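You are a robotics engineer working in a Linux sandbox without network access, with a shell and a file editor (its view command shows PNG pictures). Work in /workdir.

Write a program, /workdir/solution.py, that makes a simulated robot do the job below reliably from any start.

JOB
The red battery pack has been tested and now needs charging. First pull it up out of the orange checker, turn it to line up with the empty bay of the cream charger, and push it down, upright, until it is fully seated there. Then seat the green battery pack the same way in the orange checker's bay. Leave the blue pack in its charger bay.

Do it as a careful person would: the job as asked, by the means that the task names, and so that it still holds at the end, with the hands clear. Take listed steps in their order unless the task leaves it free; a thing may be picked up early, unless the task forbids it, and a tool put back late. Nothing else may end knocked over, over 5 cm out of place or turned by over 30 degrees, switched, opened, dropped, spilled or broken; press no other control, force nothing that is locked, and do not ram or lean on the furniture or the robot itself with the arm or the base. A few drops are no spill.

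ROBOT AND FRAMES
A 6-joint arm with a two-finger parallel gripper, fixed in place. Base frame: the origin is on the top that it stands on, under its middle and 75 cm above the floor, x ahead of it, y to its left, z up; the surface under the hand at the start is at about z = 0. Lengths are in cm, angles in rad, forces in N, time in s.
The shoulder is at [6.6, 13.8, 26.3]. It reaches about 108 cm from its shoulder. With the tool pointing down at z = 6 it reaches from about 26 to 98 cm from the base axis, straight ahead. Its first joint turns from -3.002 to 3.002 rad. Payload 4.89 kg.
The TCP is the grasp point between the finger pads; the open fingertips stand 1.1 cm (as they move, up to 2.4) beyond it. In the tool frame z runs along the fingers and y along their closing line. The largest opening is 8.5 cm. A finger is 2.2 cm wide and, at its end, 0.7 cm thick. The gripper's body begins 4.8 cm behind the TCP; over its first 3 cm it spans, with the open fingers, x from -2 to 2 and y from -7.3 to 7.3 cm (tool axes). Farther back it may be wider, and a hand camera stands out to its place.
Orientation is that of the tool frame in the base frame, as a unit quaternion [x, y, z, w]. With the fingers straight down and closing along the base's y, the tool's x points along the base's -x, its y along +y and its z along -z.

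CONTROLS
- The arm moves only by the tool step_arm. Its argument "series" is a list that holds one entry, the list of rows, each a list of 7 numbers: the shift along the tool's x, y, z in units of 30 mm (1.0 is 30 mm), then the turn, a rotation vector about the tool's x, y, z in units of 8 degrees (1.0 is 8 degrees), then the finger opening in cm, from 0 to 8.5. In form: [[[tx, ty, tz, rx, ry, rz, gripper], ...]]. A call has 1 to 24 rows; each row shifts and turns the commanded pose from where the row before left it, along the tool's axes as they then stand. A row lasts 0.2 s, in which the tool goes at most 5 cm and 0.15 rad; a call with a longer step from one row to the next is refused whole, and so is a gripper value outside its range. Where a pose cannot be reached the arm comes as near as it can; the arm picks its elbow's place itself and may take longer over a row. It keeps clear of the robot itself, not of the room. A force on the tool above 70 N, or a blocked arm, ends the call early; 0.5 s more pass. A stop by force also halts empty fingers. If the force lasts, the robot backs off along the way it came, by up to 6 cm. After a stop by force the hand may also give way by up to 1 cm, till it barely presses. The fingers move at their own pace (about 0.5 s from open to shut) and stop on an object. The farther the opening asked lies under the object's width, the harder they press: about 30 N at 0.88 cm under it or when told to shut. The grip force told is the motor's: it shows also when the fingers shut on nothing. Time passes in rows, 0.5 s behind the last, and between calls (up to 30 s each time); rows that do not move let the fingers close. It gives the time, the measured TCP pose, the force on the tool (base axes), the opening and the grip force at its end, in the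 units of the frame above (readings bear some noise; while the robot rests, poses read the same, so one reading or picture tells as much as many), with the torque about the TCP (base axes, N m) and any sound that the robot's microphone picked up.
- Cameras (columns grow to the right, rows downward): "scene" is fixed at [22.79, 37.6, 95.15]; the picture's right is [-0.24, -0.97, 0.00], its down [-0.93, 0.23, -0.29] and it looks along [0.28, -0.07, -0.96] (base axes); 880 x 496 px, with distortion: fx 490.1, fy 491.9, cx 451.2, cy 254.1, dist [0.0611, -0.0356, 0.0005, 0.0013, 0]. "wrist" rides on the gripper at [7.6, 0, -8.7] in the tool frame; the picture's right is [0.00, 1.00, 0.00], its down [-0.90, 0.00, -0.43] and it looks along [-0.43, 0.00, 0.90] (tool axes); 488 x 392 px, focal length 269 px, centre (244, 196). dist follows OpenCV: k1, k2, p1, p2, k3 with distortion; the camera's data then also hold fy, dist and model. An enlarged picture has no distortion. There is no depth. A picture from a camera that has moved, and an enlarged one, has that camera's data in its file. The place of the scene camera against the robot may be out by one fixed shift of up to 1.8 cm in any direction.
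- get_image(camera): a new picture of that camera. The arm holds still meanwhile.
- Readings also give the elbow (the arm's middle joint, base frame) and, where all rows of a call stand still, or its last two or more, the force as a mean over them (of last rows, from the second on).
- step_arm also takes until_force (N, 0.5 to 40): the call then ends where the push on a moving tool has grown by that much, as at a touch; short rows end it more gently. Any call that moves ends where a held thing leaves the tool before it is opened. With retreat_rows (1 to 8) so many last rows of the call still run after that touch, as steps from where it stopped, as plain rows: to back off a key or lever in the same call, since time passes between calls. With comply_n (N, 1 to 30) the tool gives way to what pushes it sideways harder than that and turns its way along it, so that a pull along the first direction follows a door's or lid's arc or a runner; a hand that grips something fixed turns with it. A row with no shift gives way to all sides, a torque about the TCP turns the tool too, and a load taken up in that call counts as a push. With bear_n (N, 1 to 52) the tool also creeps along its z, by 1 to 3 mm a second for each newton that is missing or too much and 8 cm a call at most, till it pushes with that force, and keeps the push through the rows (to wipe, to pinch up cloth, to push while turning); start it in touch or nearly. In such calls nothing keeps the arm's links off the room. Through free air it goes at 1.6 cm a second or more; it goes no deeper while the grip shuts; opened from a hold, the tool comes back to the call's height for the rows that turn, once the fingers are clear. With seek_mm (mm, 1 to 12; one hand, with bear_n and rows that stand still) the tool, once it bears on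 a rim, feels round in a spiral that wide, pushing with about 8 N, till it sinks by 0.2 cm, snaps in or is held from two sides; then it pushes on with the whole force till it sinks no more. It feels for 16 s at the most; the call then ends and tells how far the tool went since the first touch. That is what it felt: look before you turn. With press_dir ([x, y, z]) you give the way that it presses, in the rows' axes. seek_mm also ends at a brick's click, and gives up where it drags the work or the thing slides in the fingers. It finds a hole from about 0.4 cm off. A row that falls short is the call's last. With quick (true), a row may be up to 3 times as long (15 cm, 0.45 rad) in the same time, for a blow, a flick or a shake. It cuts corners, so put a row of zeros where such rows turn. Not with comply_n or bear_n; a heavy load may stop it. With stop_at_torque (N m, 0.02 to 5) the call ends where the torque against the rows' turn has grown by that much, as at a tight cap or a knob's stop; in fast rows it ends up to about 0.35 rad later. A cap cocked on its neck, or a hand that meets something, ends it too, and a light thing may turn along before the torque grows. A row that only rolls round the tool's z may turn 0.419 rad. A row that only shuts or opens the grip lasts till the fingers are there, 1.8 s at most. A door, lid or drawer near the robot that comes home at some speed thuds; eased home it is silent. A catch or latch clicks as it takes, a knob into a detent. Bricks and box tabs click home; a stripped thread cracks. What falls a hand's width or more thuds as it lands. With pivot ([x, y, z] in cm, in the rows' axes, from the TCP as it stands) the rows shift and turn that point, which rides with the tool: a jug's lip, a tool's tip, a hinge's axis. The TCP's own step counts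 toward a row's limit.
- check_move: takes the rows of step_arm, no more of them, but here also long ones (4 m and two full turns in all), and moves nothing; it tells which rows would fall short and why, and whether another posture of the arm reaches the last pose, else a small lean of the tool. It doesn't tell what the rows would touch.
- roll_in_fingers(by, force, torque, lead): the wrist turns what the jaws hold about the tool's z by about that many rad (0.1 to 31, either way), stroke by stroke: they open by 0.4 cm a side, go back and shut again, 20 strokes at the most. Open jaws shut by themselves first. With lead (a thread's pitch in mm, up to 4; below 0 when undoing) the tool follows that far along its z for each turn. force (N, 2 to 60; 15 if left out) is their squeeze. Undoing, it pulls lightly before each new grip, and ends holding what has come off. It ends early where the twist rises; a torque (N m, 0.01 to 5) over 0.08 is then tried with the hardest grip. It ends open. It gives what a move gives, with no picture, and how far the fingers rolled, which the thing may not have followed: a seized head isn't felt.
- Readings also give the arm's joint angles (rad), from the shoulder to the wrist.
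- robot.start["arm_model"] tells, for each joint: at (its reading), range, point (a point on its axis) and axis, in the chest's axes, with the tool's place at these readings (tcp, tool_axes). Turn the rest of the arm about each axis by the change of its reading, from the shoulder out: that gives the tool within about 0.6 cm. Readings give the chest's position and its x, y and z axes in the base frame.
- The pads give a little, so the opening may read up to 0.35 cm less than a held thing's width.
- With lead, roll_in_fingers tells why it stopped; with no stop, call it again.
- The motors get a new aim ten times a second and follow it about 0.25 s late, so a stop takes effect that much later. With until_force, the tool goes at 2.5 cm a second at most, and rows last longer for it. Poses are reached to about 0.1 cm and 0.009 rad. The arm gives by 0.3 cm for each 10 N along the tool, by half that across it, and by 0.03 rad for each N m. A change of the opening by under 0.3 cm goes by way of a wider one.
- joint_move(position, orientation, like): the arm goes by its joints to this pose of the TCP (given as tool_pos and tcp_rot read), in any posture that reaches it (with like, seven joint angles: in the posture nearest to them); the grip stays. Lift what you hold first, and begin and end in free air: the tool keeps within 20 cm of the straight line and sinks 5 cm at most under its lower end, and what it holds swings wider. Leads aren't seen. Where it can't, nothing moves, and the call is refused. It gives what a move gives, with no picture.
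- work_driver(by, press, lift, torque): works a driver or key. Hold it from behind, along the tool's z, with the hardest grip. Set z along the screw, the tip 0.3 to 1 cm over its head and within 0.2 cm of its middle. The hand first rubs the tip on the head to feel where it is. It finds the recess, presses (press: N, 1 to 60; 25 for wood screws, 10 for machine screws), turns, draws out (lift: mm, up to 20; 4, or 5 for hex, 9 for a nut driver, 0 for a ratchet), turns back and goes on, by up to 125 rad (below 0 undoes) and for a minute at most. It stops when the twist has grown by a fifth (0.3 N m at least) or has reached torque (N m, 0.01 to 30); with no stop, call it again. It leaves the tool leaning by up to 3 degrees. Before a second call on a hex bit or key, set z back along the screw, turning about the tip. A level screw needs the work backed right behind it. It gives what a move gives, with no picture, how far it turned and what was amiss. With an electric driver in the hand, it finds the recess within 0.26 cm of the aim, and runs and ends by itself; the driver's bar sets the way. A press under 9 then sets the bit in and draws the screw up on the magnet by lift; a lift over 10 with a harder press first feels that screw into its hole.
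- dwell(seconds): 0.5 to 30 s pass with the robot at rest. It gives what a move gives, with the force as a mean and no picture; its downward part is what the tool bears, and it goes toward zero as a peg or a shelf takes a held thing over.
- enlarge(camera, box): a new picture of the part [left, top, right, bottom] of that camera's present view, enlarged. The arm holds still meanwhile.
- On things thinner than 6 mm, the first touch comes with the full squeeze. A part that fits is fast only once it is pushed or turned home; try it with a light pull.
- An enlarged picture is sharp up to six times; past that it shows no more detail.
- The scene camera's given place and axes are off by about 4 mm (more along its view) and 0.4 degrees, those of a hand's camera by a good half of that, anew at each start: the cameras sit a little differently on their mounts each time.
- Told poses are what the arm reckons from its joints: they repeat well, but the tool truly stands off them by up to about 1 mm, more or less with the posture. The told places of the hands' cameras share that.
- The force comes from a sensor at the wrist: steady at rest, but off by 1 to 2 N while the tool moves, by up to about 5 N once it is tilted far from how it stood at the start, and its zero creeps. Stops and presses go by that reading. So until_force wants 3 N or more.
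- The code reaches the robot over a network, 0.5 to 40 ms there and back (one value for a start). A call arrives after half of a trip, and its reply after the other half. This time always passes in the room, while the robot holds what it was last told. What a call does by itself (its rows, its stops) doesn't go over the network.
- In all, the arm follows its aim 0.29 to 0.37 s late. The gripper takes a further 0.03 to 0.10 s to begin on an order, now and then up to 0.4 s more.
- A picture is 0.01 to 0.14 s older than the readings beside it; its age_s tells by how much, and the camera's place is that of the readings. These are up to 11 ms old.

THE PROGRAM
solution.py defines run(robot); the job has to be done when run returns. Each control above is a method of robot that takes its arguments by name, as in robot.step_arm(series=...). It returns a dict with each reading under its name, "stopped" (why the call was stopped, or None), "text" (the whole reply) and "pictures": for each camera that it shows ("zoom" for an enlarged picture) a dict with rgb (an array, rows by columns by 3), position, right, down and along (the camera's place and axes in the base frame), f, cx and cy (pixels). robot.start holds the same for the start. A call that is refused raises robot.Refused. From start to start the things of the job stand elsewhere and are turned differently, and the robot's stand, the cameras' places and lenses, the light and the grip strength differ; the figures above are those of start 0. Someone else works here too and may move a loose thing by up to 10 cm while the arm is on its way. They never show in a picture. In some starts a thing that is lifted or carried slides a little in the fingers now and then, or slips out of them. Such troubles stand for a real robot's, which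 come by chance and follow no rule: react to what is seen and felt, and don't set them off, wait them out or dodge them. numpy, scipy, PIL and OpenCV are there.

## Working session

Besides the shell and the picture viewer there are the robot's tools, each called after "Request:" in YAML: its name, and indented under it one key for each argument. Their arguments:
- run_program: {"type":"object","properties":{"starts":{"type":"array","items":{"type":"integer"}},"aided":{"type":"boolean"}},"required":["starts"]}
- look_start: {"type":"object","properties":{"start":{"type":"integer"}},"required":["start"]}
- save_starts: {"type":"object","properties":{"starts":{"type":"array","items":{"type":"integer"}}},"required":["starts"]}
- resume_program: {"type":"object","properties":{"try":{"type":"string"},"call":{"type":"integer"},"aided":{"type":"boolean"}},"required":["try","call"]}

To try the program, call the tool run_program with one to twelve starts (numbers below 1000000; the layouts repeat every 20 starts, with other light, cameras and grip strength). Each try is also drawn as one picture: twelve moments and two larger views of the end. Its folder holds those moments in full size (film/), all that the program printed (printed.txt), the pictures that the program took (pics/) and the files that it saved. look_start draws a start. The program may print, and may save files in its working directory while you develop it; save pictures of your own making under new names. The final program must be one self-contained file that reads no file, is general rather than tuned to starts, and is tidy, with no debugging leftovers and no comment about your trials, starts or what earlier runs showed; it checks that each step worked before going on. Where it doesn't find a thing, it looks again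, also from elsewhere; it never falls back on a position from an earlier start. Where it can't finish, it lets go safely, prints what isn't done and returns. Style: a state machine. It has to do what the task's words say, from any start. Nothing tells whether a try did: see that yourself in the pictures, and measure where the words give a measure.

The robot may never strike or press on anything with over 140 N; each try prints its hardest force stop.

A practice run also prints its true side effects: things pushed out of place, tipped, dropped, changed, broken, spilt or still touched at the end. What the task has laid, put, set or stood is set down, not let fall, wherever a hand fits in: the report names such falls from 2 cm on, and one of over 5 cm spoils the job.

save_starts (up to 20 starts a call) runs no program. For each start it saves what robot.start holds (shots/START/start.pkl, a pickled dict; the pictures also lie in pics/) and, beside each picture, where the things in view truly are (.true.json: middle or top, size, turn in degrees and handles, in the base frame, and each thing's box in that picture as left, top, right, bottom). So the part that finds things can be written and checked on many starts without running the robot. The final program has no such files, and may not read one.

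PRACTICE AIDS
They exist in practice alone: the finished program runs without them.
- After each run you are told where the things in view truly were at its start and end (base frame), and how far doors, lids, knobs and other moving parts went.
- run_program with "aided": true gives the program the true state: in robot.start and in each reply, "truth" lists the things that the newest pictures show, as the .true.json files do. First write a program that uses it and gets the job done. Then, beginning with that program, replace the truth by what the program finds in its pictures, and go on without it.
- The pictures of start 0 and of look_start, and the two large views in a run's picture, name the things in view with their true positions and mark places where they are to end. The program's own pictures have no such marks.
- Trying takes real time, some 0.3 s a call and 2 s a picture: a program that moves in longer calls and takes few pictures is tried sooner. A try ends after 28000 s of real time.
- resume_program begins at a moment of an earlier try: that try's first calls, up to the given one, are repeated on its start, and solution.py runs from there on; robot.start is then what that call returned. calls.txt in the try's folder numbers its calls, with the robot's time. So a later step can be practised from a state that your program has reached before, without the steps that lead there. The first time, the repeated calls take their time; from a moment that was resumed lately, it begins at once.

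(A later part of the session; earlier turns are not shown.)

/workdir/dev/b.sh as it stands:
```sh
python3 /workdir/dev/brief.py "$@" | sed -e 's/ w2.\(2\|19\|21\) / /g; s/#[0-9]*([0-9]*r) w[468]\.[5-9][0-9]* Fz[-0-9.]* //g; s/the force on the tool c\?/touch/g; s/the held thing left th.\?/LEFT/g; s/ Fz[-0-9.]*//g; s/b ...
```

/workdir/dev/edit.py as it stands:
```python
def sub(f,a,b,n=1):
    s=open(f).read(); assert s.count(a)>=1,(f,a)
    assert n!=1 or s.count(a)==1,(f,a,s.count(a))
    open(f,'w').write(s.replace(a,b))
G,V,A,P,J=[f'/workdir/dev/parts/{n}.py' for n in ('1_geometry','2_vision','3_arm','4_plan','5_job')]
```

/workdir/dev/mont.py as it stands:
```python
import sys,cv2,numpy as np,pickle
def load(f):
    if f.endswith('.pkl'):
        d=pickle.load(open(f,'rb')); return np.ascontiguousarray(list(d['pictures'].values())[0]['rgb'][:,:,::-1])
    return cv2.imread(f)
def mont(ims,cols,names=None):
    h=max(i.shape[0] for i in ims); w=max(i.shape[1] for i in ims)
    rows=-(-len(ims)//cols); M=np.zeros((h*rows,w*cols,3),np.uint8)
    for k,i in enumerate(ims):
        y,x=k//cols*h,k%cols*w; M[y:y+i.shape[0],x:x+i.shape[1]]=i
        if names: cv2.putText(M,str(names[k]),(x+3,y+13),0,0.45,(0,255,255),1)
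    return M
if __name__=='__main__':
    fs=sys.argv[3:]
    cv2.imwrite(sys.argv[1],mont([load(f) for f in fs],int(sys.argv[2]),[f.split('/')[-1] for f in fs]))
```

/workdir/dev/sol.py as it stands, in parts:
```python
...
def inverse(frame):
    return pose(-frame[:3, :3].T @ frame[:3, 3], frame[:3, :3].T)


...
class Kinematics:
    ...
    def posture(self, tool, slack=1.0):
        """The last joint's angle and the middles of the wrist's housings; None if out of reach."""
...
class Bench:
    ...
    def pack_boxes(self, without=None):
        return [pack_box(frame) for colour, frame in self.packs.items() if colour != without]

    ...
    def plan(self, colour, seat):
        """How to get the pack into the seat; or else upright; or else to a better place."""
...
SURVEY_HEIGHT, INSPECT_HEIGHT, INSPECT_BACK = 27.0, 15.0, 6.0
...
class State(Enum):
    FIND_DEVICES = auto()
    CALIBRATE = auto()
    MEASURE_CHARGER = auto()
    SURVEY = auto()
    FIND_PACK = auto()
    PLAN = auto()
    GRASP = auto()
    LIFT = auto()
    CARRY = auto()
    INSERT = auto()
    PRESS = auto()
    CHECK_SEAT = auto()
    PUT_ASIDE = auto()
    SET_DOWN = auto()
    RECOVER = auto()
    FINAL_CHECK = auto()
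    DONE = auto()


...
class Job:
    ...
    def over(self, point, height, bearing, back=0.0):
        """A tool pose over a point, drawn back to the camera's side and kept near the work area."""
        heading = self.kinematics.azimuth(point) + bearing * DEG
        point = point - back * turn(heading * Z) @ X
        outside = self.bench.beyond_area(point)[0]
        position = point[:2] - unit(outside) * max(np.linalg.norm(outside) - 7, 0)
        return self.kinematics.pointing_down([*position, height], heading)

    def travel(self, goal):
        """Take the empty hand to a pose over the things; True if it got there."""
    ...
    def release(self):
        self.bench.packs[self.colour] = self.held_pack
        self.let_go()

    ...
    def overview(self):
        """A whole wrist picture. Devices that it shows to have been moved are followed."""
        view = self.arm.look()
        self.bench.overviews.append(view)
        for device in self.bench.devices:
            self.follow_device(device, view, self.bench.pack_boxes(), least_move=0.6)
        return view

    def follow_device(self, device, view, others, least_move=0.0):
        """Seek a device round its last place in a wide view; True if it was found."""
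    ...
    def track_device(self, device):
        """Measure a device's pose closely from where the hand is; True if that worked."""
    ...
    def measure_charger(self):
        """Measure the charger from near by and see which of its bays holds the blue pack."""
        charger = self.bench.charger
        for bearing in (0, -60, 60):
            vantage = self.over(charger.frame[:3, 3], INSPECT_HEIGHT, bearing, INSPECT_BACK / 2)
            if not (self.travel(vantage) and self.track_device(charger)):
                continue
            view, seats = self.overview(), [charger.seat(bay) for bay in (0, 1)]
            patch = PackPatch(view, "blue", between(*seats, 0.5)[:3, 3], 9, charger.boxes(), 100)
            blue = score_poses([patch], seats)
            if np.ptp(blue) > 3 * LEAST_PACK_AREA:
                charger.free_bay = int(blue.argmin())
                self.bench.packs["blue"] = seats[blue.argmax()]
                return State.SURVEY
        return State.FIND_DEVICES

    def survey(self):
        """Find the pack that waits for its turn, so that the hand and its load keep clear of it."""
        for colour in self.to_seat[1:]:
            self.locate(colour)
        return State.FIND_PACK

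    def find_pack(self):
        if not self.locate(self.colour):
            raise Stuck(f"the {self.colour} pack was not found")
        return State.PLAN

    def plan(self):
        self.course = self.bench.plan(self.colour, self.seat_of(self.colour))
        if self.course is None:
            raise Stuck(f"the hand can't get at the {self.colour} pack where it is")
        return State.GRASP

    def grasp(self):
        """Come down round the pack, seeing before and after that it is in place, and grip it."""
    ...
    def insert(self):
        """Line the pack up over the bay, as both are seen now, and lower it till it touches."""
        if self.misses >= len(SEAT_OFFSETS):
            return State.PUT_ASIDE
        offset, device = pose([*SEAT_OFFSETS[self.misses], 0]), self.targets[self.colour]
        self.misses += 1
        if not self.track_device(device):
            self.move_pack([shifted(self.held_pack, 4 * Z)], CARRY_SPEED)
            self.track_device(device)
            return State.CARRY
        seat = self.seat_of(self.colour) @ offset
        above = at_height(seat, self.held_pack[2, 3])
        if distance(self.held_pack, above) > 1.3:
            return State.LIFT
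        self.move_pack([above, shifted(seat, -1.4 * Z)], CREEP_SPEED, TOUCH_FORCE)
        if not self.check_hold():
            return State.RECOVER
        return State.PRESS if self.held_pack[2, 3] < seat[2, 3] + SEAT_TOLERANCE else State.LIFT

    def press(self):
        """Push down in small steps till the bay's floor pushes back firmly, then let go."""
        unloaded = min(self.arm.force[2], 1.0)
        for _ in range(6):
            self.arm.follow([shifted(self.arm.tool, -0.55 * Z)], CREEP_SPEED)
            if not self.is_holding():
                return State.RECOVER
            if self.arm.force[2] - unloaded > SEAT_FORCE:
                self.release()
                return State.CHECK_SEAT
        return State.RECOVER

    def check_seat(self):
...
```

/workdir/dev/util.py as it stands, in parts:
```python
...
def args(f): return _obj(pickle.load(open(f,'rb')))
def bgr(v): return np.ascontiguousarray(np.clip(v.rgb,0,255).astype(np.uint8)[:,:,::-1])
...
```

Request:
run_program:
  starts: [11,1,13,7]
  aided: true

```text
start 11: the program ran to its end; ended at 980 s after 649 calls; force stops 0; side effects: none; picture: runs/015_start11/film.png
truly, at the start (base frame, cm): battery pack middle [54.6, 43.3, 5.2], turned -45.0 degrees; second charger bay top [74.4, 34.5, 1.6], turned -135.0 degrees; battery pack middle [32.6, 14.9, 3.6], turned 176.0 degrees; checker bay top [54.6, 43.3, 1.6], turned -45.0 degrees; rubber foot middle [77.5, 5.0, 23.4], turned -150.0 degrees; rubber foot middle [80.4, 4.5, 23.4], turned -138.0 degrees; bench scale tare button middle [46.2, 21.6, 1.9], slid to -0.0 (shut 0.0, open 0.2); bench scale middle [56.2, 19.5, 0.9], turned -135.0 degrees; washer middle [79.5, 5.6, 15.9], turned -122.0 degrees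; top right parts cabinet drawer middle [81.8, 1.6, 24.8], slid to 0.0 (shut 0.0, open 12.5); soldering station switch middle [57.6, -6.0, 9.4], slid to 0.0 (shut 0.0, open 1.0); lid middle [72.5, -3.9, 14.4], turned -135.0 degrees; rinsing beaker middle [65.8, 5.0, 3.8], turned -135.0 degrees; flux brush middle [54.3, 5.9, 0.4], turned -53.0 degrees; second right parts cabinet drawer middle [81.8, 1.6, 17.5], slid to 0.0 (shut 0.0, open 12.5); iron cord middle [42.9, 5.2, 0.7]
truly, at the end (base frame, cm): battery pack middle [74.6, 34.6, 5.2], turned -135.0 degrees; second charger bay top [74.4, 34.5, 1.6], turned -135.0 degrees; battery pack middle [54.6, 43.3, 5.2], turned -45.0 degrees; checker bay top [54.7, 43.4, 1.6], turned -45.0 degrees; checker button middle [50.4, 39.1, 1.8], slid to -0.0 (shut 0.0, open 0.2); pack checker middle [52.8, 41.5, 1.9], turned -45.0 degrees; charger switch middle [71.1, 36.9, 2.2], slid to 0.0 (shut 0.0, open 1.0); bench scale tare button middle [46.2, 21.6, 1.9], slid to -0.0 (shut 0.0, open 0.2); battery pack middle [78.6, 38.8, 5.2], turned -135.0 degrees; bench scale middle [56.2, 19.4, 0.9], turned -135.0 degrees; pack charger middle [75.0, 38.1, 1.9], turned -135.0 degrees; pack charger plug middle [89.7, 45.8, 12.0], turned -45.0 degrees; pack charger cord middle [86.2, 44.2, 2.6]; board brush middle [72.1, 11.3, 1.7], turned -135.0 degrees
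truly, parts that move: bench scale tare button slides from 0 (shut) to 2 (open) mm: -0 at the start, -0 to -0 on the way, -0 at the end; top right parts cabinet drawer slides from 0 (shut) to 125 (open) mm: 0 at the start, 0 to 0 on the way, 0 at the end; soldering station switch slides from 0 (shut) to 10 (open) mm: 0 at the start, 0 to 0 on the way, 0 at the end; second right parts cabinet drawer slides from 0 (shut) to 125 (open) mm: 0 at the start, 0 to 0 on the way, 0 at the end; checker button slides from 0 (shut) to 2 (open) mm: -0 at the start, -0 to -0 on the way, -0 at the end; charger switch slides from 0 (shut) to 10 (open) mm: 0 at the start, 0 to 0 on the way, 0 at the end; second second parts cabinet drawer slides from 0 (shut) to 125 (open) mm: 0 at the start, 0 to 0 on the way, 0 at the end; third second parts cabinet drawer slides from 0 (shut) to 125 (open) mm: 0 at the start, 0 to 0 on the way, 0 at the end
DROP red [ 2.64 -0.62  3.23]
SPOIL charger 7.836792654018302 3.3161923053228586
SPOIL checker 7.5119808786984885 3.0431521298949837
Done: the red pack is seated in the charger and the green pack in the checker.
surv find plan gras lift reco find plan gras reco find plan gras reco find plan gras reco find plan gras reco find plan gras reco find plan gras reco find plan gras reco find plan gras lift carr set_ find plan gras lift carr lift carr set_ put_ lift carr set_ find plan gras lift carr carr inse carr inse carr inse carr inse carr inse carr inse carr inse carr inse carr inse put_ carr carr set_ find plan gras lift carr carr inse carr inse carr inse carr inse carr inse carr inse carr inse carr inse carr inse put_ carr carr set_ find plan gras lift carr carr inse carr inse carr inse carr inse carr inse carr inse carr inse carr inse carr inse put_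 carr carr set_ find plan gras lift carr carr inse carr inse carr inse carr inse carr inse carr inse carr inse carr inse carr inse put_ carr carr set_ find plan gras lift carr carr inse carr inse carr inse carr inse pres chec find plan gras lift carr carr inse pres chec find plan gras lift carr carr inse lift carr carr inse pres chec fina

start 1: the program ran to its end; ended at 601 s after 350 calls; force stops 0; side effects: none; picture: runs/015_start1/film.png
truly, at the start (base frame, cm): battery pack middle [8.0, 74.2, 5.2], turned 0.0 degrees; second charger bay top [28.2, 82.0, 1.6], turned -90.0 degrees; battery pack middle [3.4, 44.8, 3.6], turned -6.0 degrees; checker bay top [8.0, 74.2, 1.6], turned 0.0 degrees; soldering station switch middle [45.0, 41.5, 9.4], slid to 0.0 (shut 0.0, open 1.0); soldering iron middle [37.1, 28.0, 4.2], turned -90.0 degrees; iron cord middle [26.7, 39.0, 0.7]; heat dial middle [41.1, 38.8, 2.7], turned to 0.0 degrees (shut 0.0, open 180.0); iron stand middle [36.0, 28.0, 2.9], turned -90.0 degrees; soldering station middle [48.5, 41.0, 4.4], turned -90.0 degrees; flux brush middle [34.2, 47.5, 0.4], turned -8.0 degrees; wire offcut middle [21.4, 22.4, 0.1], turned -33.0 degrees; lid middle [54.0, 53.5, 14.4], turned -90.0 degrees; brass wool middle [41.5, 19.5, 2.0], slid to -0.0 (shut 0.0, open 1.0); bench scale tare button middle [17.4, 53.0, 1.9], slid to -0.0 (shut 0.0, open 0.2); brass wool tip cleaner middle [41.5, 19.5, 1.4], turned -90.0 degrees
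truly, at the end (base frame, cm): battery pack middle [28.3, 82.1, 5.2], turned -90.0 degrees; second charger bay top [28.2, 82.0, 1.6], turned -90.0 degrees; battery pack middle [8.3, 76.1, 5.2], turned 0.0 degrees; checker bay top [8.2, 76.1, 1.6], turned 0.0 degrees; checker button middle [8.2, 70.1, 1.8], slid to -0.0 (shut 0.0, open 0.2); pack checker middle [8.2, 73.5, 1.9], turned 0.0 degrees; charger switch middle [24.2, 81.3, 2.2], slid to 0.0 (shut 0.0, open 1.0); battery pack middle [28.2, 88.0, 5.2], turned -90.0 degrees; bench scale tare button middle [17.4, 53.0, 1.9], slid to -0.0 (shut 0.0, open 0.2); pack charger middle [26.1, 85.0, 1.9], turned -90.0 degrees; bench scale middle [26.0, 58.5, 0.9], turned -90.0 degrees; pack charger plug middle [31.0, 100.8, 12.0], turned 0.0 degrees; pack charger cord middle [29.7, 97.2, 2.6]; board brush middle [43.0, 64.0, 1.7], turned -90.0 degrees
truly, parts that move: soldering station switch slides from 0 (shut) to 10 (open) mm: 0 at the start, 0 to 0 on the way, 0 at the end; heat dial turns from 0 (shut) to 180 (open) degrees: 0 at the start, 0 to 0 on the way, 0 at the end; brass wool slides from 0 (shut) to 10 (open) mm: -0 at the start, -0 to -0 on the way, -0 at the end; bench scale tare button slides from 0 (shut) to 2 (open) mm: -0 at the start, -0 to -0 on the way, -0 at the end; checker button slides from 0 (shut) to 2 (open) mm: -0 at the start, -0 to -0 on the way, -0 at the end; charger switch slides from 0 (shut) to 10 (open) mm: 0 at the start, 0 to 0 on the way, 0 at the end; sprung jaw of the board holder slides from 0 (shut) to 14 (open) mm: 3.8 at the start, 3.8 to 3.8 on the way, 3.8 at the end; second third parts cabinet drawer slides from 0 (shut) to 125 (open) mm: 0 at the start, 0 to 0 on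 the way, 0 at the end
DROP red [ 3.9  -0.92  3.33]
The red pack has slipped; taking it afresh.
SPOIL charger 5.246049800764858 3.845297360516933
The red pack has slipped; taking it afresh.
The red pack has slipped; taking it afresh.
SPOIL checker 5.889903315462222 4.501105020582538
The green pack has slipped; taking it afresh.
The green pack has slipped; taking it afresh.
Done: the red pack is seated in the charger and the green pack in the checker.
surv find plan gras lift reco find plan gras lift reco find plan gras lift lift carr set_ put_ lift carr set_ find plan gras lift lift carr lift carr inse carr inse carr inse carr inse carr inse carr inse carr inse carr inse carr inse put_ carr carr set_ put_ lift carr set_ find plan gras lift carr reco find plan gras lift carr set_ find plan gras lift carr reco find plan gras lift carr set_ find plan gras lift carr carr inse pres chec find plan gras lift carr reco find plan gras lift reco find plan gras lift carr carr inse pres chec fina

start 13: the program ran to its end; ended at 552 s after 371 calls; force stops 0; side effects: none; picture: runs/015_start13/film.png
truly, at the start (base frame, cm): battery pack middle [8.0, 84.2, 5.2], turned 0.0 degrees; second charger bay top [28.2, 92.0, 1.6], turned -90.0 degrees; battery pack middle [10.9, 60.5, 3.6], turned 67.0 degrees; checker button middle [8.0, 78.2, 1.8], slid to -0.0 (shut 0.0, open 0.2); pack checker middle [8.0, 81.6, 1.9], turned 0.0 degrees; bench scale tare button middle [17.4, 63.0, 1.9], slid to -0.0 (shut 0.0, open 0.2)
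truly, at the end (base frame, cm): battery pack middle [28.3, 92.2, 5.2], turned -90.0 degrees; second charger bay top [28.2, 92.0, 1.6], turned -90.0 degrees; battery pack middle [8.0, 84.3, 5.2], turned 0.0 degrees; checker bay top [8.0, 84.2, 1.6], turned 0.0 degrees; checker button middle [8.0, 78.2, 1.8], slid to -0.0 (shut 0.0, open 0.2); pack checker middle [8.0, 81.6, 1.9], turned 0.0 degrees; charger switch middle [24.2, 91.3, 2.2], slid to 0.0 (shut 0.0, open 1.0); battery pack middle [28.2, 98.0, 5.2], turned -90.0 degrees; bench scale middle [26.0, 68.5, 0.9], turned -90.0 degrees; pack charger middle [26.1, 95.0, 1.9], turned -90.0 degrees; pack charger plug middle [31.0, 110.8, 12.0], turned 0.0 degrees; pack charger cord middle [29.7, 107.2, 2.6]; nylon bush middle [51.3, 83.7, 23.4], turned -79.0 degrees; board brush middle [43.0, 74.0, 1.7], turned -90.0 degrees; rubber foot middle [51.3, 73.3, 23.4], turned -105.0 degrees
truly, parts that move: checker button slides from 0 (shut) to 2 (open) mm: -0 at the start, -0 to -0 on the way, -0 at the end; bench scale tare button slides from 0 (shut) to 2 (open) mm: -0 at the start, -0 to -0 on the way, -0 at the end; charger switch slides from 0 (shut) to 10 (open) mm: 0 at the start, 0 to 0 on the way, 0 at the end; soldering station switch slides from 0 (shut) to 10 (open) mm: 0 at the start, 0 to 0 on the way, 0 at the end; heat dial turns from 0 (shut) to 180 (open) degrees: 0 at the start, 0 to 0 on the way, 0 at the end; second second parts cabinet drawer slides from 0 (shut) to 125 (open) mm: 0 at the start, 0 to 0 on the way, 0 at the end; third second parts cabinet drawer slides from 0 (shut) to 125 (open) mm: 0 at the start, 0 to 0 on the way, 0 at the end; second third parts cabinet drawer slides from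 0 (shut) to 125 (open) mm: 0 at the start, 0 to 0 on the way, 0 at the end
DROP red [ 4.21 -1.03  3.11]
The red pack has slipped; taking it afresh.
SPOIL charger 9.283154127033306 4.759601196453842
The green pack has slipped; taking it afresh.
SPOIL checker 5.983151918374509 3.807850976027264
Done: the red pack is seated in the charger and the green pack in the checker.
surv find plan gras lift reco find plan gras lift carr reco find plan gras lift carr set_ find plan gras lift carr set_ find plan gras lift carr lift carr inse carr inse carr inse carr inse carr inse carr inse carr inse carr inse carr inse put_ carr carr carr set_ find plan gras lift lift carr carr inse lift carr inse pres chec find plan gras lift reco find plan gras lift carr carr inse carr inse carr inse carr inse carr inse carr inse carr inse carr inse carr inse put_ carr carr set_ put_ lift carr set_ find plan gras lift lift carr carr inse pres chec fina

start 7: the program ran to its end; ended at 269 s after 202 calls; force stops 0; side effects: none; picture: runs/015_start7/film.png
truly, at the start (base frame, cm): battery pack middle [3.0, 79.2, 5.2], turned 0.0 degrees; second charger bay top [23.2, 87.0, 1.6], turned -90.0 degrees; battery pack middle [10.7, 77.0, 3.6], turned -88.0 degrees; soldering station switch middle [40.0, 46.5, 9.4], slid to 0.0 (shut 0.0, open 1.0); soldering iron middle [32.1, 33.0, 4.2], turned -90.0 degrees; heat dial middle [36.1, 43.8, 2.7], turned to 0.0 degrees (shut 0.0, open 180.0); iron cord middle [21.7, 44.0, 0.7]; flux brush middle [29.2, 52.5, 0.4], turned -8.0 degrees; soldering station middle [43.5, 46.0, 4.4], turned -90.0 degrees; lid middle [49.0, 58.5, 14.4], turned -90.0 degrees; iron stand middle [31.0, 33.0, 2.9], turned -90.0 degrees;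 bench scale tare button middle [12.4, 58.0, 1.9], slid to -0.0 (shut 0.0, open 0.2); rinsing beaker middle [38.0, 60.0, 3.8], turned -90.0 degrees; bench scale middle [21.0, 63.5, 0.9], turned -90.0 degrees; wire offcut middle [27.4, 26.1, 0.1], turned -19.0 degrees; wire offcut middle [16.4, 27.4, 0.1], turned -33.0 degrees
truly, at the end (base frame, cm): battery pack middle [23.2, 87.2, 5.2], turned -90.0 degrees; second charger bay top [23.2, 87.0, 1.6], turned -90.0 degrees; battery pack middle [3.0, 79.2, 5.2], turned 0.0 degrees; checker bay top [3.0, 79.2, 1.6], turned 0.0 degrees; checker button middle [3.0, 73.2, 1.8], slid to -0.0 (shut 0.0, open 0.2); pack checker middle [3.0, 76.6, 1.9], turned 0.0 degrees; charger switch middle [19.2, 86.3, 2.2], slid to 0.0 (shut 0.0, open 1.0); battery pack middle [23.2, 93.0, 5.2], turned -90.0 degrees; bench scale middle [21.0, 63.5, 0.9], turned -90.0 degrees; pack charger middle [21.1, 90.0, 1.9], turned -90.0 degrees; pack charger plug middle [26.0, 105.8, 12.0], turned 0.0 degrees; pack charger cord middle [24.7, 102.2, 2.6]; board brush middle [38.0, 69.0, 1.7], turned -90.0 degrees
truly, parts that move: soldering station switch slides from 0 (shut) to 10 (open) mm: 0 at the start, 0 to 0 on the way, 0 at the end; heat dial turns from 0 (shut) to 180 (open) degrees: 0 at the start, 0 to 0 on the way, 0 at the end; bench scale tare button slides from 0 (shut) to 2 (open) mm: -0 at the start, -0 to -0 on the way, -0 at the end; checker button slides from 0 (shut) to 2 (open) mm: -0 at the start, -0 to -0 on the way, -0 at the end; charger switch slides from 0 (shut) to 10 (open) mm: 0 at the start, 0 to 0 on the way, 0 at the end
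DROP red [ 2.37 -0.54  3.19]
SPOIL charger 6.1429614227514975 5.431465607838728
SPOIL checker 6.039889161331928 3.867517996119295
Done: the red pack is seated in the charger and the green pack in the checker.
surv find plan gras lift reco find plan gras lift carr carr carr inse carr carr inse pres chec find plan gras lift carr carr inse carr inse carr inse carr inse carr inse carr inse carr inse carr inse carr inse put_ carr carr set_ find plan gras lift carr carr inse pres chec fina
```

```bash
cd /workdir && sh dev/b.sh 015_start11 | sed -n 5,24p | cut -c1-420; echo; sh dev/b.sh 015_start1 | tail -22 | cut -c1-420
```

```text
FIND_ T[61.0,32.0,1.1]28/90 [32.6,14.9,3.6]176/0 f66[60.9,32.0,1.1]28/90:0.98 |PLAN #66 bay=False w=4.0 open=6.6 slant=90 at=[0. 1.44 0.4] goal=<[58.93 33.98 1.1] -10/90> |GRASP f68[60.9,32.0,1.1]28/90:1.00 row 21: touch |RECOV 
FIND_ f78[60.9,32.0,1.1]27/90:0.99 |PLAN #78 bay=False w=4.0 open=6.6 slant=100 at=[0. 1.6 1.02] goal=<[64.94 31.97 1.1] -30/90> |GRASP f80[61.0,31.9,1.1]28/90:1.00 row 21: touch |RECOV 
FIND_ f90[60.9,32.0,1.1]28/90:0.98 |PLAN #90 bay=False w=4.0 open=5.1 slant=90 at=[0. 1.44 0.4] goal=<[64.94 31.96 1.1] -30/90> |GRASP f92[61.0,31.9,1.1]28/90:0.99 #93(22r) w5.12 row 21: touch |RECOV 
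FIND_ f102[60.9,32.0,1.1]28/90:0.99 |PLAN #102 bay=False w=4.0 open=6.6 slant=95 at=[0. 1.53 2.11] goal=<[64.91 31.96 1.1] -30/90> |GRASP f104[60.9,31.9,1.1]28/90:1.00 row 21: touch |RECOV 
FIND_ f114[60.9,32.0,1.1]28/90:0.99 |PLAN #114 bay=False w=4.0 open=6.6 slant=90 at=[0. 1.44 -1.] goal=<[60.94 27.96 1.1] -30/90> |GRASP f116[60.9,32.0,1.1]28/90:0.99 row 21: touch |RECOV 
FIND_ f126[60.9,32.0,1.1]28/90:0.98 |PLAN #126 bay=False w=4.0 open=5.1 slant=100 at=[0. 1.6 1.02] goal=<[64.93 31.96 1.1] -30/90> |GRASP f128[60.9,32.0,1.1]28/90:1.00 #129(22r) w5.12 row 21: touch |RECOV 
FIND_ f138[61.0,32.0,1.1]28/90:0.99 |PLAN #138 bay=False w=4.0 open=6.6 slant=90 at=[0. 1.44 -2.2] goal=<[64.95 31.96 1.1] -30/90> |GRASP f140[60.9,31.9,1.1]28/90:1.00 row 22: touch |RECOV 
FIND_ f150[61.0,32.0,1.1]28/90:0.98 |PLAN #150 bay=False w=7.2 open=8.5 slant=90 at=[0. 0.75 -0.] goal=<[62.95 39.98 1.1] -10/90> |Gok 
LIFT #156(11r) w7.2 T[60.9,31.9,5.9]28/90 [32.6,14.9,3.6]176/0 f157[60.9,31.9,5.9]28/90:1.00 
CARRY #158(7r) w7.2 T[63.1,39.9,5.9]-10/90 [32.6,14.9,3.6]176/0 f159[63.0,40.0,5.9]-10/90:1.00 |SET_D #160(24r) w7.2 row 22: touch 
FIND_ T[62.9,39.9,1.1]-10/90 [32.6,14.9,3.6]176/0 f169[62.9,40.0,1.1]-10/90:0.95 |PLAN #169 bay=False w=4.0 open=6.6 slant=65 at=[0. 1.7 0.84] goal=<[44.86 33.96 3.6] -40/0> |Gok 
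LIFT #175(11r) w4.0 T[62.9,40.0,5.9]-10/90 [32.6,14.9,3.6]176/0 f176[62.9,40.0,5.9]-10/90:0.91 
CARRY #177(8r) w4.0 T[53.4,34.4,6.7]-26/42 [32.6,14.9,3.6]176/0 f178[53.3,34.4,6.8]-26/42:0.98 
LIFT #179(4r) w4.0 T[53.5,34.4,8.2]-26/42 [32.6,14.9,3.6]176/0 f180[53.4,34.4,8.3]-26/43:1.00 
CARRY #181(8r) w4.0 T[44.9,34.0,8.3]-40/0 [32.6,14.9,3.6]176/0 f182[44.8,33.9,8.3]-40/0:1.00 |SET_D #183(24r) w4.0 row 19: touch T[45.0,34.0,4.2]-40/0 [32.6,14.9,3.6]176/0 f184[44.9,34.0,4.3]-40/0:0.88 |PUT_A 
LIFT #185(10r) w4.0 T[44.9,34.0,8.4]-40/0 [32.6,14.9,3.6]176/0 f186[44.9,33.9,8.4]-40/0:1.00 
CARRY #187(5r) w4.0 T[41.0,30.0,8.4]-40/0 [32.6,14.9,3.6]176/0 f188[41.0,30.0,8.3]-40/1:1.00 |SET_D #189(24r) w4.0 row 21: touch 
FIND_ T[40.9,29.9,3.6]-40/0 [32.6,14.9,3.6]176/0 f198[40.8,29.9,3.6]-40/0:0.93 |PLAN #198 BAY slant=0 at=[0. 0. 1.6] goal=<[74.35 34.57 5.2] -135/0> |Gok 
LIFT #204(11r) T[40.9,29.9,8.4]-40/0 [32.6,14.9,3.6]176/0 f205[40.9,29.9,8.4]-40/0:0.97 
CARRY #206(16r) T[64.0,30.5,8.4]-135/0 [32.6,14.9,3.6]176/0 f207[63.9,30.5,8.4]-135/0:1.00 

CARRY #207(10r) w4.0 T[18.6,74.1,5.8]-150/90 [3.4,44.8,3.6]-6/0 f208[18.6,74.1,5.9]-150/90:1.00 |SET_D #209(24r) w4.0 row 21: touch #210(3r) w5.12 #211(8r) w5.12 
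FIND_ T[18.6,74.1,1.1]-150/90 [3.4,44.8,3.6]-6/0 f218[18.6,74.1,1.1]-150/90:0.99 |PLAN #218 bay=False w=4.0 open=6.6 slant=65 at=[0. -1.7 0.84] goal=<[4.65 62.07 3.6] 160/0> |Gok 
LIFT #224(11r) w4.0 T[18.6,74.1,5.8]-150/90 [3.4,44.8,3.6]-6/0 f225[18.6,74.1,5.8]-150/90:0.99 
CARRY #226(15r) w0.0 row 11: LEFT|RECOV 
FIND_ T[16.2,65.5,2.9]-157/90 [3.4,44.8,3.6]-6/0 f235[16.3,65.5,2.9]-157/90:0.98 |PLAN #235 bay=False w=4.0 open=6.6 slant=65 at=[-0. -1.7 0.84] goal=<[10.26 55.49 3.6] -160/0> |Gok 
LIFT #241(7r) w4.0 T[16.3,65.6,5.9]-157/90 [3.4,44.8,3.6]-6/0 f242[16.3,65.5,5.9]-157/90:0.97 
CARRY #243(14r) w4.0 T[10.4,55.1,8.0]-160/1 [3.4,44.8,3.6]-6/0 f244[10.4,55.1,8.1]-160/1:1.00 |SET_D #245(24r) w4.0 row 22: touch 
FIND_ T[10.2,55.4,3.6]-160/0 [3.4,44.8,3.6]-6/0 f254[10.2,55.4,3.6]-160/0:0.98 |PLAN #254 BAY slant=0 at=[0. 0. 1.6] goal=<[28.27 82. 5.2] -90/0> |Gok 
LIFT #261(11r) T[10.3,55.3,8.3]-160/0 [3.4,44.8,3.6]-6/0 f262[10.3,55.2,8.3]-160/0:1.00 
CARRY #263(20r) T[28.3,78.1,8.2]-91/1 [3.4,44.8,3.6]-6/0 f264[28.3,78.1,8.2]-90/1:1.00 
CARRY #265(4r) T[28.3,82.1,8.4]-90/0 [3.4,44.8,3.6]-6/0 f266[28.3,82.0,8.4]-90/0:0.84 
INSER T[28.2,82.1,8.4]-90/0 [3.4,44.8,3.6]-6/0 #268(20r) row 16: touch T[3.4,44.8,3.6]-6/0 f269[28.3,82.0,5.2]-90/0:1.00 |PRESS |CHECK f280[28.4,82.1,5.2]-90/0:0.84 
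FIND_ f286[3.4,44.7,3.6]-6/0:0.96 |PLAN #286 BAY slant=0 at=[0. 0. 1.6] goal=<[8.28 76. 5.2] -0/0> |Gok 
LIFT #292(11r) T[3.4,44.8,8.4]-6/0 f293[3.4,44.8,8.3]-6/0:1.00 
CARRY #294(20r) w0.0 row 19: LEFT|RECOV 
FIND_ T[0.4,64.6,3.6]26/0 f303[0.4,64.6,3.6]25/0:0.98 |PLAN #303 BAY slant=0 at=[0. 0. 1.6] goal=<[8.26 76. 5.2] -0/0> |Gok 
LIFT #309(11r) w0.0 row 11: LEFT|RECOV 
FIND_ T[0.4,64.7,3.6]26/0 f318[0.4,64.6,3.6]26/0:0.97 |PLAN #318 BAY slant=0 at=[0. 0. 1.6] goal=<[8.26 76. 5.2] -0/0> |Gok 
LIFT #324(11r) T[0.4,64.6,8.3]25/0 f325[0.4,64.6,8.3]26/1:0.98 
CARRY #326(10r) T[4.3,76.1,8.4]0/1 f327[4.4,76.0,8.4]0/0:0.98 
CARRY #328(4r) T[8.3,76.0,8.4]0/1 f329[8.3,76.0,8.5]-0/0:0.95 
INSER T[8.3,76.1,8.4]0/1 #331(20r) row 16: touch T f332[8.3,76.0,5.2]0/0:1.00 |PRESS |CHECK T f343[8.3,76.0,5.2]0/1:0.86 |FINAL
```

```bash
cd /workdir && cat > dev/e6.py <<'E'
from edit import *
sub(J, '''            self.track_device(device)
            return State.CARRY
''', '''            return State.CARRY if self.track_device(device) else State.PUT_ASIDE
''')
sub(J, '''    RECOVER = auto()
''', '''    RECOVER = auto()
    FIND_BAY = auto()
''')
sub(J, '''        self.release()
        return State.FIND_PACK

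    def recover(self):''', '''        self.release()
        return State.FIND_BAY if self.misses else State.FIND_PACK

    def recover(self):''')
sub(J, '''            return State.SURVEY
        return State.FIND_PACK

''', '''            return State.SURVEY
        return State.FIND_BAY if self.misses else State.FIND_PACK

    def find_bay(self):
        """After a missed bay: seek its device with the empty hand, as it may have been moved."""
        device, self.misses = self.targets[self.colour], 0
        for bearing in (0, -90, 90):
            if (self.travel(self.over(device.frame[:3, 3], SURVEY_HEIGHT, bearing))
                    and self.follow_device(device, self.overview(), self.bench.pack_boxes())):
                break
        return State.FIND_PACK

''')
E
(cd dev && python3 e6.py); awk 'length>100' dev/parts/*.py; sh dev/b.sh 015_start1 | sed -n 5,26p | cut -c1-330; grep -n "fit_device" runs/015_start1/log.txt | grep -v "\[2[0-9]\." | cut -c1-100 | awk '{print $3,$4,$5,$6,$7,$8,$9,$10,$11,$12,$13}' | uniq -f1 | head -60
```

```text
FIND_ T[18.7,75.6,1.1]-74/90 [3.4,44.8,3.6]-6/0 f47[18.7,75.5,1.1]-74/90:1.00 |PLAN #47 bay=False w=4.0 open=6.6 slant=65 at=[0. -1.7 0.84] goal=<[10.71 61.48 3.6] 180/0> |Gok 
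LIFT #54(11r) w0.0 row 11: LEFT|RECOV 
FIND_ T[18.2,75.0,1.1]-85/90 [3.4,44.8,3.6]-6/0 f63[18.2,75.0,1.1]-86/90:0.96 |PLAN #63 bay=False w=4.0 open=6.6 slant=65 at=[0. -1.7 0.84] goal=<[10.23 60.98 3.6] 180/0> |Gok 
LIFT #69(11r) w4.0 T[18.1,75.0,4.4]-85/90 [3.4,44.8,3.6]-6/0 f70[18.2,75.0,4.5]-86/90:0.97 
LIFT #71(4r) w4.0 T[18.1,75.0,5.9]-85/90 [3.4,44.8,3.6]-6/0 f72[18.2,75.0,5.9]-86/90:0.97 
CARRY #73(19r) w4.0 T[10.2,60.7,8.0]180/2 [3.4,44.8,3.6]-6/0 f74[10.2,60.7,8.0]180/2:1.00 |SET_D #75(24r) w4.0 row 20: touch T[10.2,61.0,4.1]180/1 [3.4,44.8,3.6]-6/0 f76[10.2,61.0,4.1]180/1:0.88 |PUT_A 
LIFT #77(10r) w4.0 T[10.2,60.9,8.4]180/1 [3.4,44.8,3.6]-6/0 f78[10.2,61.0,8.5]180/0:1.00 
CARRY #79(5r) w4.0 T[6.3,57.0,8.3]-180/0 [3.4,44.8,3.6]-6/0 f80[6.4,57.0,8.4]-180/0:1.00 |SET_D #81(24r) w4.0 row 23: touch 
FIND_ T[6.2,56.9,3.6]-180/0 [3.4,44.8,3.6]-6/0 f90[6.2,56.9,3.6]-180/0:0.96 |PLAN #90 BAY slant=0 at=[0. 0. 1.6] goal=<[28.25 82.03 5.2] -90/0> |Gok 
LIFT #97(11r) T[6.4,56.8,6.5]-180/0 [3.4,44.8,3.6]-6/0 f98[6.2,56.8,7.0]-180/1:0.86 
LIFT #99(4r) T[6.4,56.8,8.0]-180/0 [3.4,44.8,3.6]-6/0 f100[6.2,56.8,8.4]-180/1:0.75 
CARRY #101(18r) T[24.3,74.9,7.4]-90/2 [3.4,44.8,3.6]-6/0 f102[24.3,74.7,7.9]-90/1:0.80 
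LIFT #103(3r) T[24.3,74.9,8.0]-90/2 [3.4,44.8,3.6]-6/0 f104[24.3,74.7,8.4]-90/2:0.80 
CARRY #105(4r) T[24.2,79.0,8.0]-90/1 [3.4,44.8,3.6]-6/0 f106[24.3,78.7,8.5]-90/0:0.84 
INSER T[24.2,78.9,8.0]-90/1 [3.4,44.8,3.6]-6/0 #109(4r) T[24.2,78.9,12.0]-90/1 [3.4,44.8,3.6]-6/0 
CARRY #112(4r) T[24.2,78.9,7.9]-90/1 [3.4,44.8,3.6]-6/0 f113[24.2,78.6,8.3]-90/0:0.77 
INSER #116(4r) T[24.2,78.9,11.9]-90/1 [3.4,44.8,3.6]-6/0 
CARRY #119(4r) T[24.2,78.9,8.0]-90/1 [3.4,44.8,3.6]-6/0 f120[24.2,78.7,8.3]-90/0:0.75 
INSER #123(4r) T[24.2,78.9,12.0]-90/1 [3.4,44.8,3.6]-6/0 
CARRY #126(4r) T[24.3,78.8,8.1]-90/1 [3.4,44.8,3.6]-6/0 f127[24.3,78.7,8.2]-90/0:0.94 
INSER #130(4r) T[24.3,78.9,12.1]-90/1 [3.4,44.8,3.6]-6/0 
CARRY #133(4r) T[24.2,78.8,8.2]-90/1 [3.4,44.8,3.6]-6/0 f134[24.3,78.7,8.3]-90/1:1.00 
#1 (<[ 8.51 71.11 0. ] yaw -0 tilt 0>, 0.85)
#4 (<[ 7.87 71.4 0. ] yaw -0 tilt 0>, 0.98)
#10 (<[ 8.05 71.55 0. ] yaw -0 tilt 0>, 1.00)
#13 (<[ 8.05 71.56 0. ] yaw 0 tilt 0>, 0.88)
#15 (<[ 8.06 71.53 0. ] yaw 0 tilt 0>, 1.00)
#17 (<[ 8.05 71.55 0. ] yaw -0 tilt 0>, 0.00)
#17 (<[-5.15 55.15 0. ] yaw -168 tilt 0>, 0.00) 0.0s
#17 (<[10.16 69.04 0. ] yaw 174 tilt 0>, 0.00) 0.0s
#20 (<[ 8.05 71.55 0. ] yaw -0 tilt 0>, 0.00)
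#20 (<[-1.95 58.75 0. ] yaw -78 tilt 0>, 0.00) 0.0s
#20 (<[10.16 70.24 0. ] yaw 162 tilt 0>, 0.00) 0.1s
#23 (<[ 8.03 71.54 0. ] yaw -0 tilt 0>, 0.95)
#26 (<[ 8.07 71.54 0. ] yaw 0 tilt 0>, 1.00)
#26 (<[32.24 81.71 0. ] yaw 38 tilt 0>, 0.53) 0.2s
#42 (<[ 8.02 71.55 0. ] yaw -0 tilt 0>, 0.89)
#46 (<[ 8.03 71.51 0. ] yaw -0 tilt 0>, 1.00)
#59 (<[ 7.93 71.56 0. ] yaw -0 tilt 0>, 1.00)
#62 (<[ 8.05 71.55 0. ] yaw -0 tilt 0>, 1.00)
#86 (<[ 8.28 73.4 0. ] yaw -0 tilt 0>, 1.00)
#86 (<[11.36 73.04 0. ] yaw -174 tilt 0>, 0.00) 0.0s
#89 (<[ 8.23 73.45 0. ] yaw -0 tilt 0>, 1.00)
#111 (<[31.37 69.43 0. ] yaw 7 tilt 0>, 0.54) 0.2s
#125 (<[32.44 68.95 0. ] yaw -4 tilt 0>, 0.57) 0.3s
#132 (<[32.36 68.6 0. ] yaw 2 tilt 0>, 0.64) 0.3s
#139 (<[32.38 68.57 0. ] yaw 2 tilt 0>, 0.68) 0.2s
#153 (<[32.34 68.63 0. ] yaw 3 tilt 0>, 0.62) 0.3s
#160 (<[32.33 69.9 0. ] yaw 1 tilt 0>, 0.52) 0.3s
#178 (<[ 8.28 73.4 0. ] yaw -0 tilt 0>, 0.00)
#178 (<[16.37 57.89 0. ] yaw 90 tilt 0>, 0.45) 0.3s
#178 (<[ 9.6 68.96 0. ] yaw 16 tilt 0>, 0.58)
#181 (<[ 8.25 73.35 0. ] yaw 0 tilt 0>, 1.00)
#195 (<[ 8.23 73.41 0. ] yaw 0 tilt 0>, 1.00)
#198 (<[ 8.28 73.4 0. ] yaw -0 tilt 0>, 0.00)
#214 (<[ 8.23 73.42 0. ] yaw 0 tilt 0>, 0.99)
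#217 (<[ 8.24 73.41 0. ] yaw 0 tilt 0>, 0.99)
#231 (<[ 8.26 73.38 0. ] yaw -0 tilt 0>, 1.00)
#234 (<[ 8.17 73.43 0. ] yaw -0 tilt 0>, 1.00)
#250 (<[ 8.28 73.4 0. ] yaw 0 tilt 0>, 1.00)
#253 (<[ 8.24 73.45 0. ] yaw -0 tilt 0>, 1.00)
#253 (<[11.02 73.37 0. ] yaw 93 tilt 0>, 0.65) 0.3s
#276 (<[ 8.24 73.45 0. ] yaw 0 tilt 0>, 1.00)
#279 (<[ 8.28 73.4 0. ] yaw -0 tilt 0>, 0.00)
#282 (<[-2.12 59. 0. ] yaw -90 tilt 0>, 0.00) 0.0s
#282 (<[10.15 70.66 0. ] yaw -18 tilt 0>, 0.00) 0.0s
#285 (<[ 8.28 73.4 0. ] yaw -0 tilt 0>, 0.00)
#285 (<[13.08 55.8 0. ] yaw 174 tilt 0>, 0.00) 0.0s
#285 (<[10.15 69.06 0. ] yaw 174 tilt 0>, 0.00) 0.0s
#299 (<[ 6.77 68.31 0. ] yaw -0 tilt 0>, 0.54)
#299 (<[ 8.26 73.4 0. ] yaw -0 tilt 0>, 1.00)
#299 (<[11.85 74.04 0. ] yaw -118 tilt 0>, 0.35) 0.3s
#302 (<[ 8.3 73.45 0. ] yaw 0 tilt 0>, 0.96)
#302 (<[11.74 72.94 0. ] yaw -179 tilt 0>, 0.66) 0.3s
#314 (<[ 8.26 73.37 0. ] yaw 0 tilt 0>, 1.00)
#314 (<[10.26 73.77 0. ] yaw 100 tilt 0>, 0.59) 0.3s
#317 (<[ 8.19 73.39 0. ] yaw 0 tilt 0>, 0.91)
#317 (<[11.42 73.41 0. ] yaw -116 tilt 0>, 0.37) 0.4s
#330 (<[ 8.21 73.41 0. ] yaw 0 tilt 0>, 1.00)
#339 (<[ 8.24 73.44 0. ] yaw 0 tilt 0>, 0.93)
#342 (<[ 8.26 73.45 0. ] yaw 0 tilt 0>, 1.00)
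#342 (<[31.83 82.21 0. ] yaw 45 tilt 0>, 0.53) 0.3s
```

```bash
cd /workdir && grep -n "step \(7[0-9]\|8[0-5]\) " runs/015_start1/log.txt | cut -c1-200; grep -n "step \(18[0-9]\) " runs/015_start11/log.txt | cut -c1-200; cat dev/show.py; ls runs/015_start1/pics | sed -n 28,50p; python3 - <<'E'
import sys; sys.path.insert(0,'/workdir/dev')
from util import *
for f in ('runs/015_start1/063_plan.pkl','runs/015_start11/169_plan.pkl'):
    b,col,seat=args(f); p=b.plan(col,seat); t=p.goal@p.grasp.tool; print(t, b.kinematics.posture(t)); print(inverse(b.checker.frame)@t)
E
```

```text
116:     step 71 4 t 138.1 [19.06, 75.07, 9.03] F [0.7, -0.2, -1.3] w 4.0 36.4  
120:     step 73 19 t 143.4 [10.25, 64.01, 9.31] F [-0.4, 0.3, -2.2] w 4.0 35.3  
124:     step 75 24 t 148.5 [10.23, 64.32, 5.36] F [-1.0, -0.2, 4.1] w 4.0 35.0 stopped in row 20: the force on the tool changed b 
129:     step 77 10 t 152.6 [10.2, 64.3, 9.67] F [-0.5, 0.8, -2.4] w 4.0 35.1  
133:     step 79 5 t 154.8 [6.35, 60.37, 9.53] F [-0.3, 0.5, -2.1] w 4.0 35.2  
137:     step 81 24 t 160.2 [6.19, 60.33, 4.82] F [-0.7, -0.5, 0.4] w 4.0 34.8 stopped in row 23: the force on the tool changed b 
138:     step 82 3 t 161.6 [6.19, 60.33, 4.82] F [-0.4, -0.3, -1.4] w 6.56 0.1  
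139:     step 83 7 t 163.7 [6.18, 60.3, 12.97] F [-0.1, 0.1, -1.9] w 6.56 0.1  
140:     step 84 3 t 165.2 [6.17, 60.27, 12.97] F [-0.8, 0.1, -1.5] w 8.52 0.1  
142:     step 85 11 t 168.2 [6.14, 51.02, 15.01] F [0.2, 0.4, 0.0] w 8.52 0.1  
314:     step 181 8 t 370.3 [45.93, 35.28, 9.19] F [-0.3, 0.3, 0.4] w 4.0 34.0  
318:     step 183 24 t 375.3 [46.05, 35.33, 5.13] F [-0.4, 0.2, 0.6] w 4.0 33.4 stopped in row 19: the force on the tool changed b 
323:     step 185 10 t 379.3 [46.02, 35.32, 9.25] F [-0.7, 0.4, 0.5] w 4.0 33.8  
327:     step 187 5 t 381.5 [42.08, 31.33, 9.26] F [-0.3, 0.6, 0.6] w 4.0 34.2  
331:     step 189 24 t 386.6 [41.99, 31.28, 4.5] F [-0.8, 0.6, 2.7] w 4.0 33.8 stopped in row 21: the force on the tool changed b 
import sys; sys.path.insert(0,'/workdir/dev')
from util import *
# usage: show.py run n1 n2 ...   -> dev/a.png
run=sys.argv[1]; ims=[];names=[]
def fit(im,h=330): k=min(h/im.shape[0],420/im.shape[1]); return cv2.resize(im,None,fx=k,fy=k,interpolation=cv2.INTER_AREA)
for n in sys.argv[2:]:
    f=sorted(glob.glob(f'/workdir/runs/{run}/{int(n):03d}_*pack*.pkl')+glob.glob(f'/workdir/runs/{run}/{int(n):03d}_*device*.pkl'))[0]; a=args(f)
    col=a[1] if isinstance(a[1],str) else 'blue'
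    for v in (a[0] if isinstance(a[0],list) else [a[0]]):
        ims+=[fit(bgr(v)),fit(like(v,col))]; names+=[n,col]
cv2.imwrite('/workdir/dev/a.png',mont(ims,4,names))
024_wrist.png
025_zoom.json
025_zoom.png
029_wrist.json
029_wrist.png
030_zoom.json
030_zoom.png
032_wrist.json
032_wrist.png
033_zoom.json
033_zoom.png
037_zoom.json
037_zoom.png
039_zoom.json
039_zoom.png
043_zoom.json
043_zoom.png
053_wrist.json
053_wrist.png
054_zoom.json
054_zoom.png
058_wrist.json
058_wrist.png
[[-0.   -1.   -0.   10.23]
 [-0.42 -0.   -0.91 62.68]
 [ 0.91  0.   -0.42  4.44]
 [ 0.    0.    0.    1.  ]] (np.float64(-0.08931122143568893), array([[10.23, 84.62, 14.67],
       [ 9.34, 80.41, 23.7 ],
       [22.44, 77.63, 23.7 ]]))
[[ 0.   -1.    0.    2.19]
 [-0.42 -0.   -0.91 -8.88]
 [ 0.91  0.   -0.42  4.44]
 [ 0.    0.    0.    1.  ]]
[[-0.27 -0.77 -0.58 45.95]
 [-0.32  0.64 -0.69 35.26]
 [ 0.91  0.   -0.42  4.44]
 [ 0.    0.    0.    1.  ]] (np.float64(-0.12335396961871448), array([[60.05, 52.06, 14.67],
       [56.41, 49.64, 23.66],
       [63.83, 38.48, 23.66]]))
[[ 0.04 -1.    0.08 -0.37]
 [-0.42 -0.09 -0.9  -9.12]
 [ 0.91  0.   -0.42  4.44]
 [ 0.    0.    0.    1.  ]]
```

```bash
cd /workdir && python3 - <<'E'
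import sys; sys.path.insert(0,'/workdir/dev')
from util import *
ims=[];names=[]
def fit(im,h=330): k=min(h/im.shape[0],420/im.shape[1]); return cv2.resize(im,None,fx=k,fy=k,interpolation=cv2.INTER_AREA)
for run,ns in (('015_start1',(62,72,74,76,78,80,86,89)),('015_start11',(182,184,188,194))):
  for n in ns:
    fs=sorted(glob.glob(f'/workdir/runs/{run}/{int(n):03d}_*pack*.pkl')+glob.glob(f'/workdir/runs/{run}/{int(n):03d}_*device*.pkl'))
    if not fs: continue
    a=args(fs[0]); v=(a[0] if isinstance(a[0],list) else [a[0]])[-1]
    ims.append(fit(bgr(v))); names.append(f'{run} {n}')
cv2.imwrite('/workdir/dev/a.png',mont(ims,4,names))
E
```

```text
(no output)
```

View /workdir/dev/a.png

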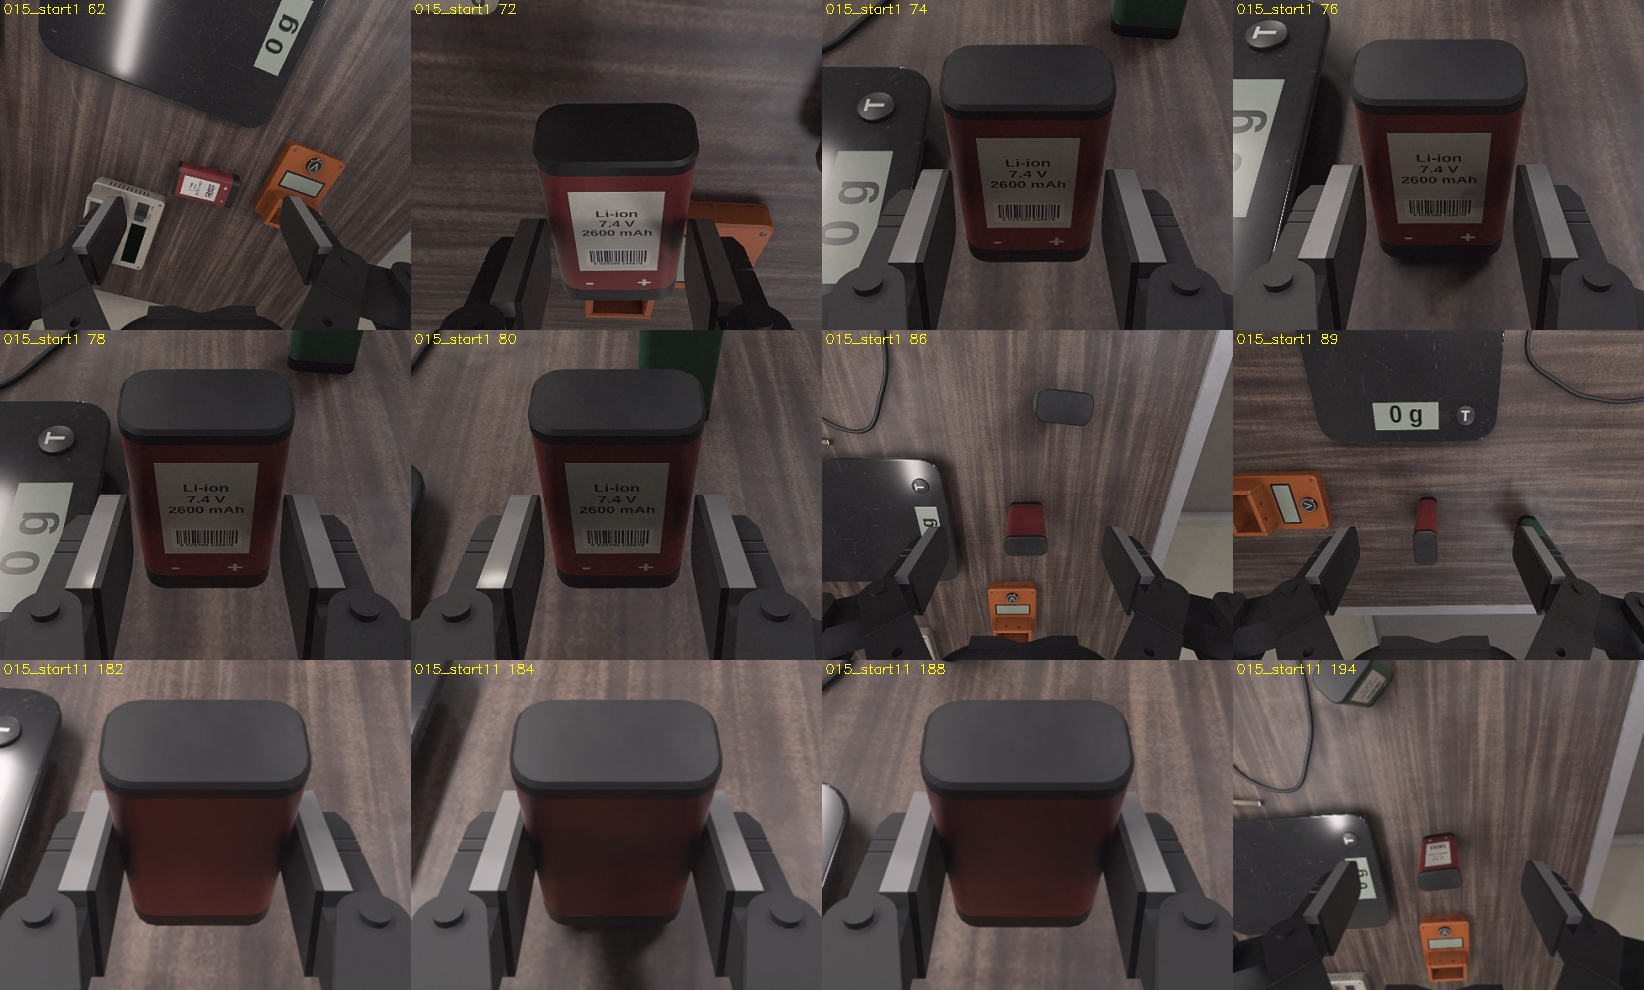

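```bash
cd /workdir && ls runs/015_start1/film runs/015_start11/film; python3 - <<'E'
import cv2,glob
for f in sorted(glob.glob('runs/015_start1/film/*'))[:1]: print(cv2.imread(f).shape)
E
```

```text
runs/015_start1/film:
00_0s.png
01_25s.png
02_47s.png
03_78s.png
04_115s.png
05_153s.png
06_193s.png
07_240s.png
08_305s.png
09_402s.png
10_508s.png
11_601s.png

runs/015_start11/film:
00_0s.png
01_35s.png
02_74s.png
03_117s.png
04_157s.png
05_227s.png
06_293s.png
07_418s.png
08_518s.png
09_712s.png
10_844s.png
11_980s.png
(400, 640, 3)
```

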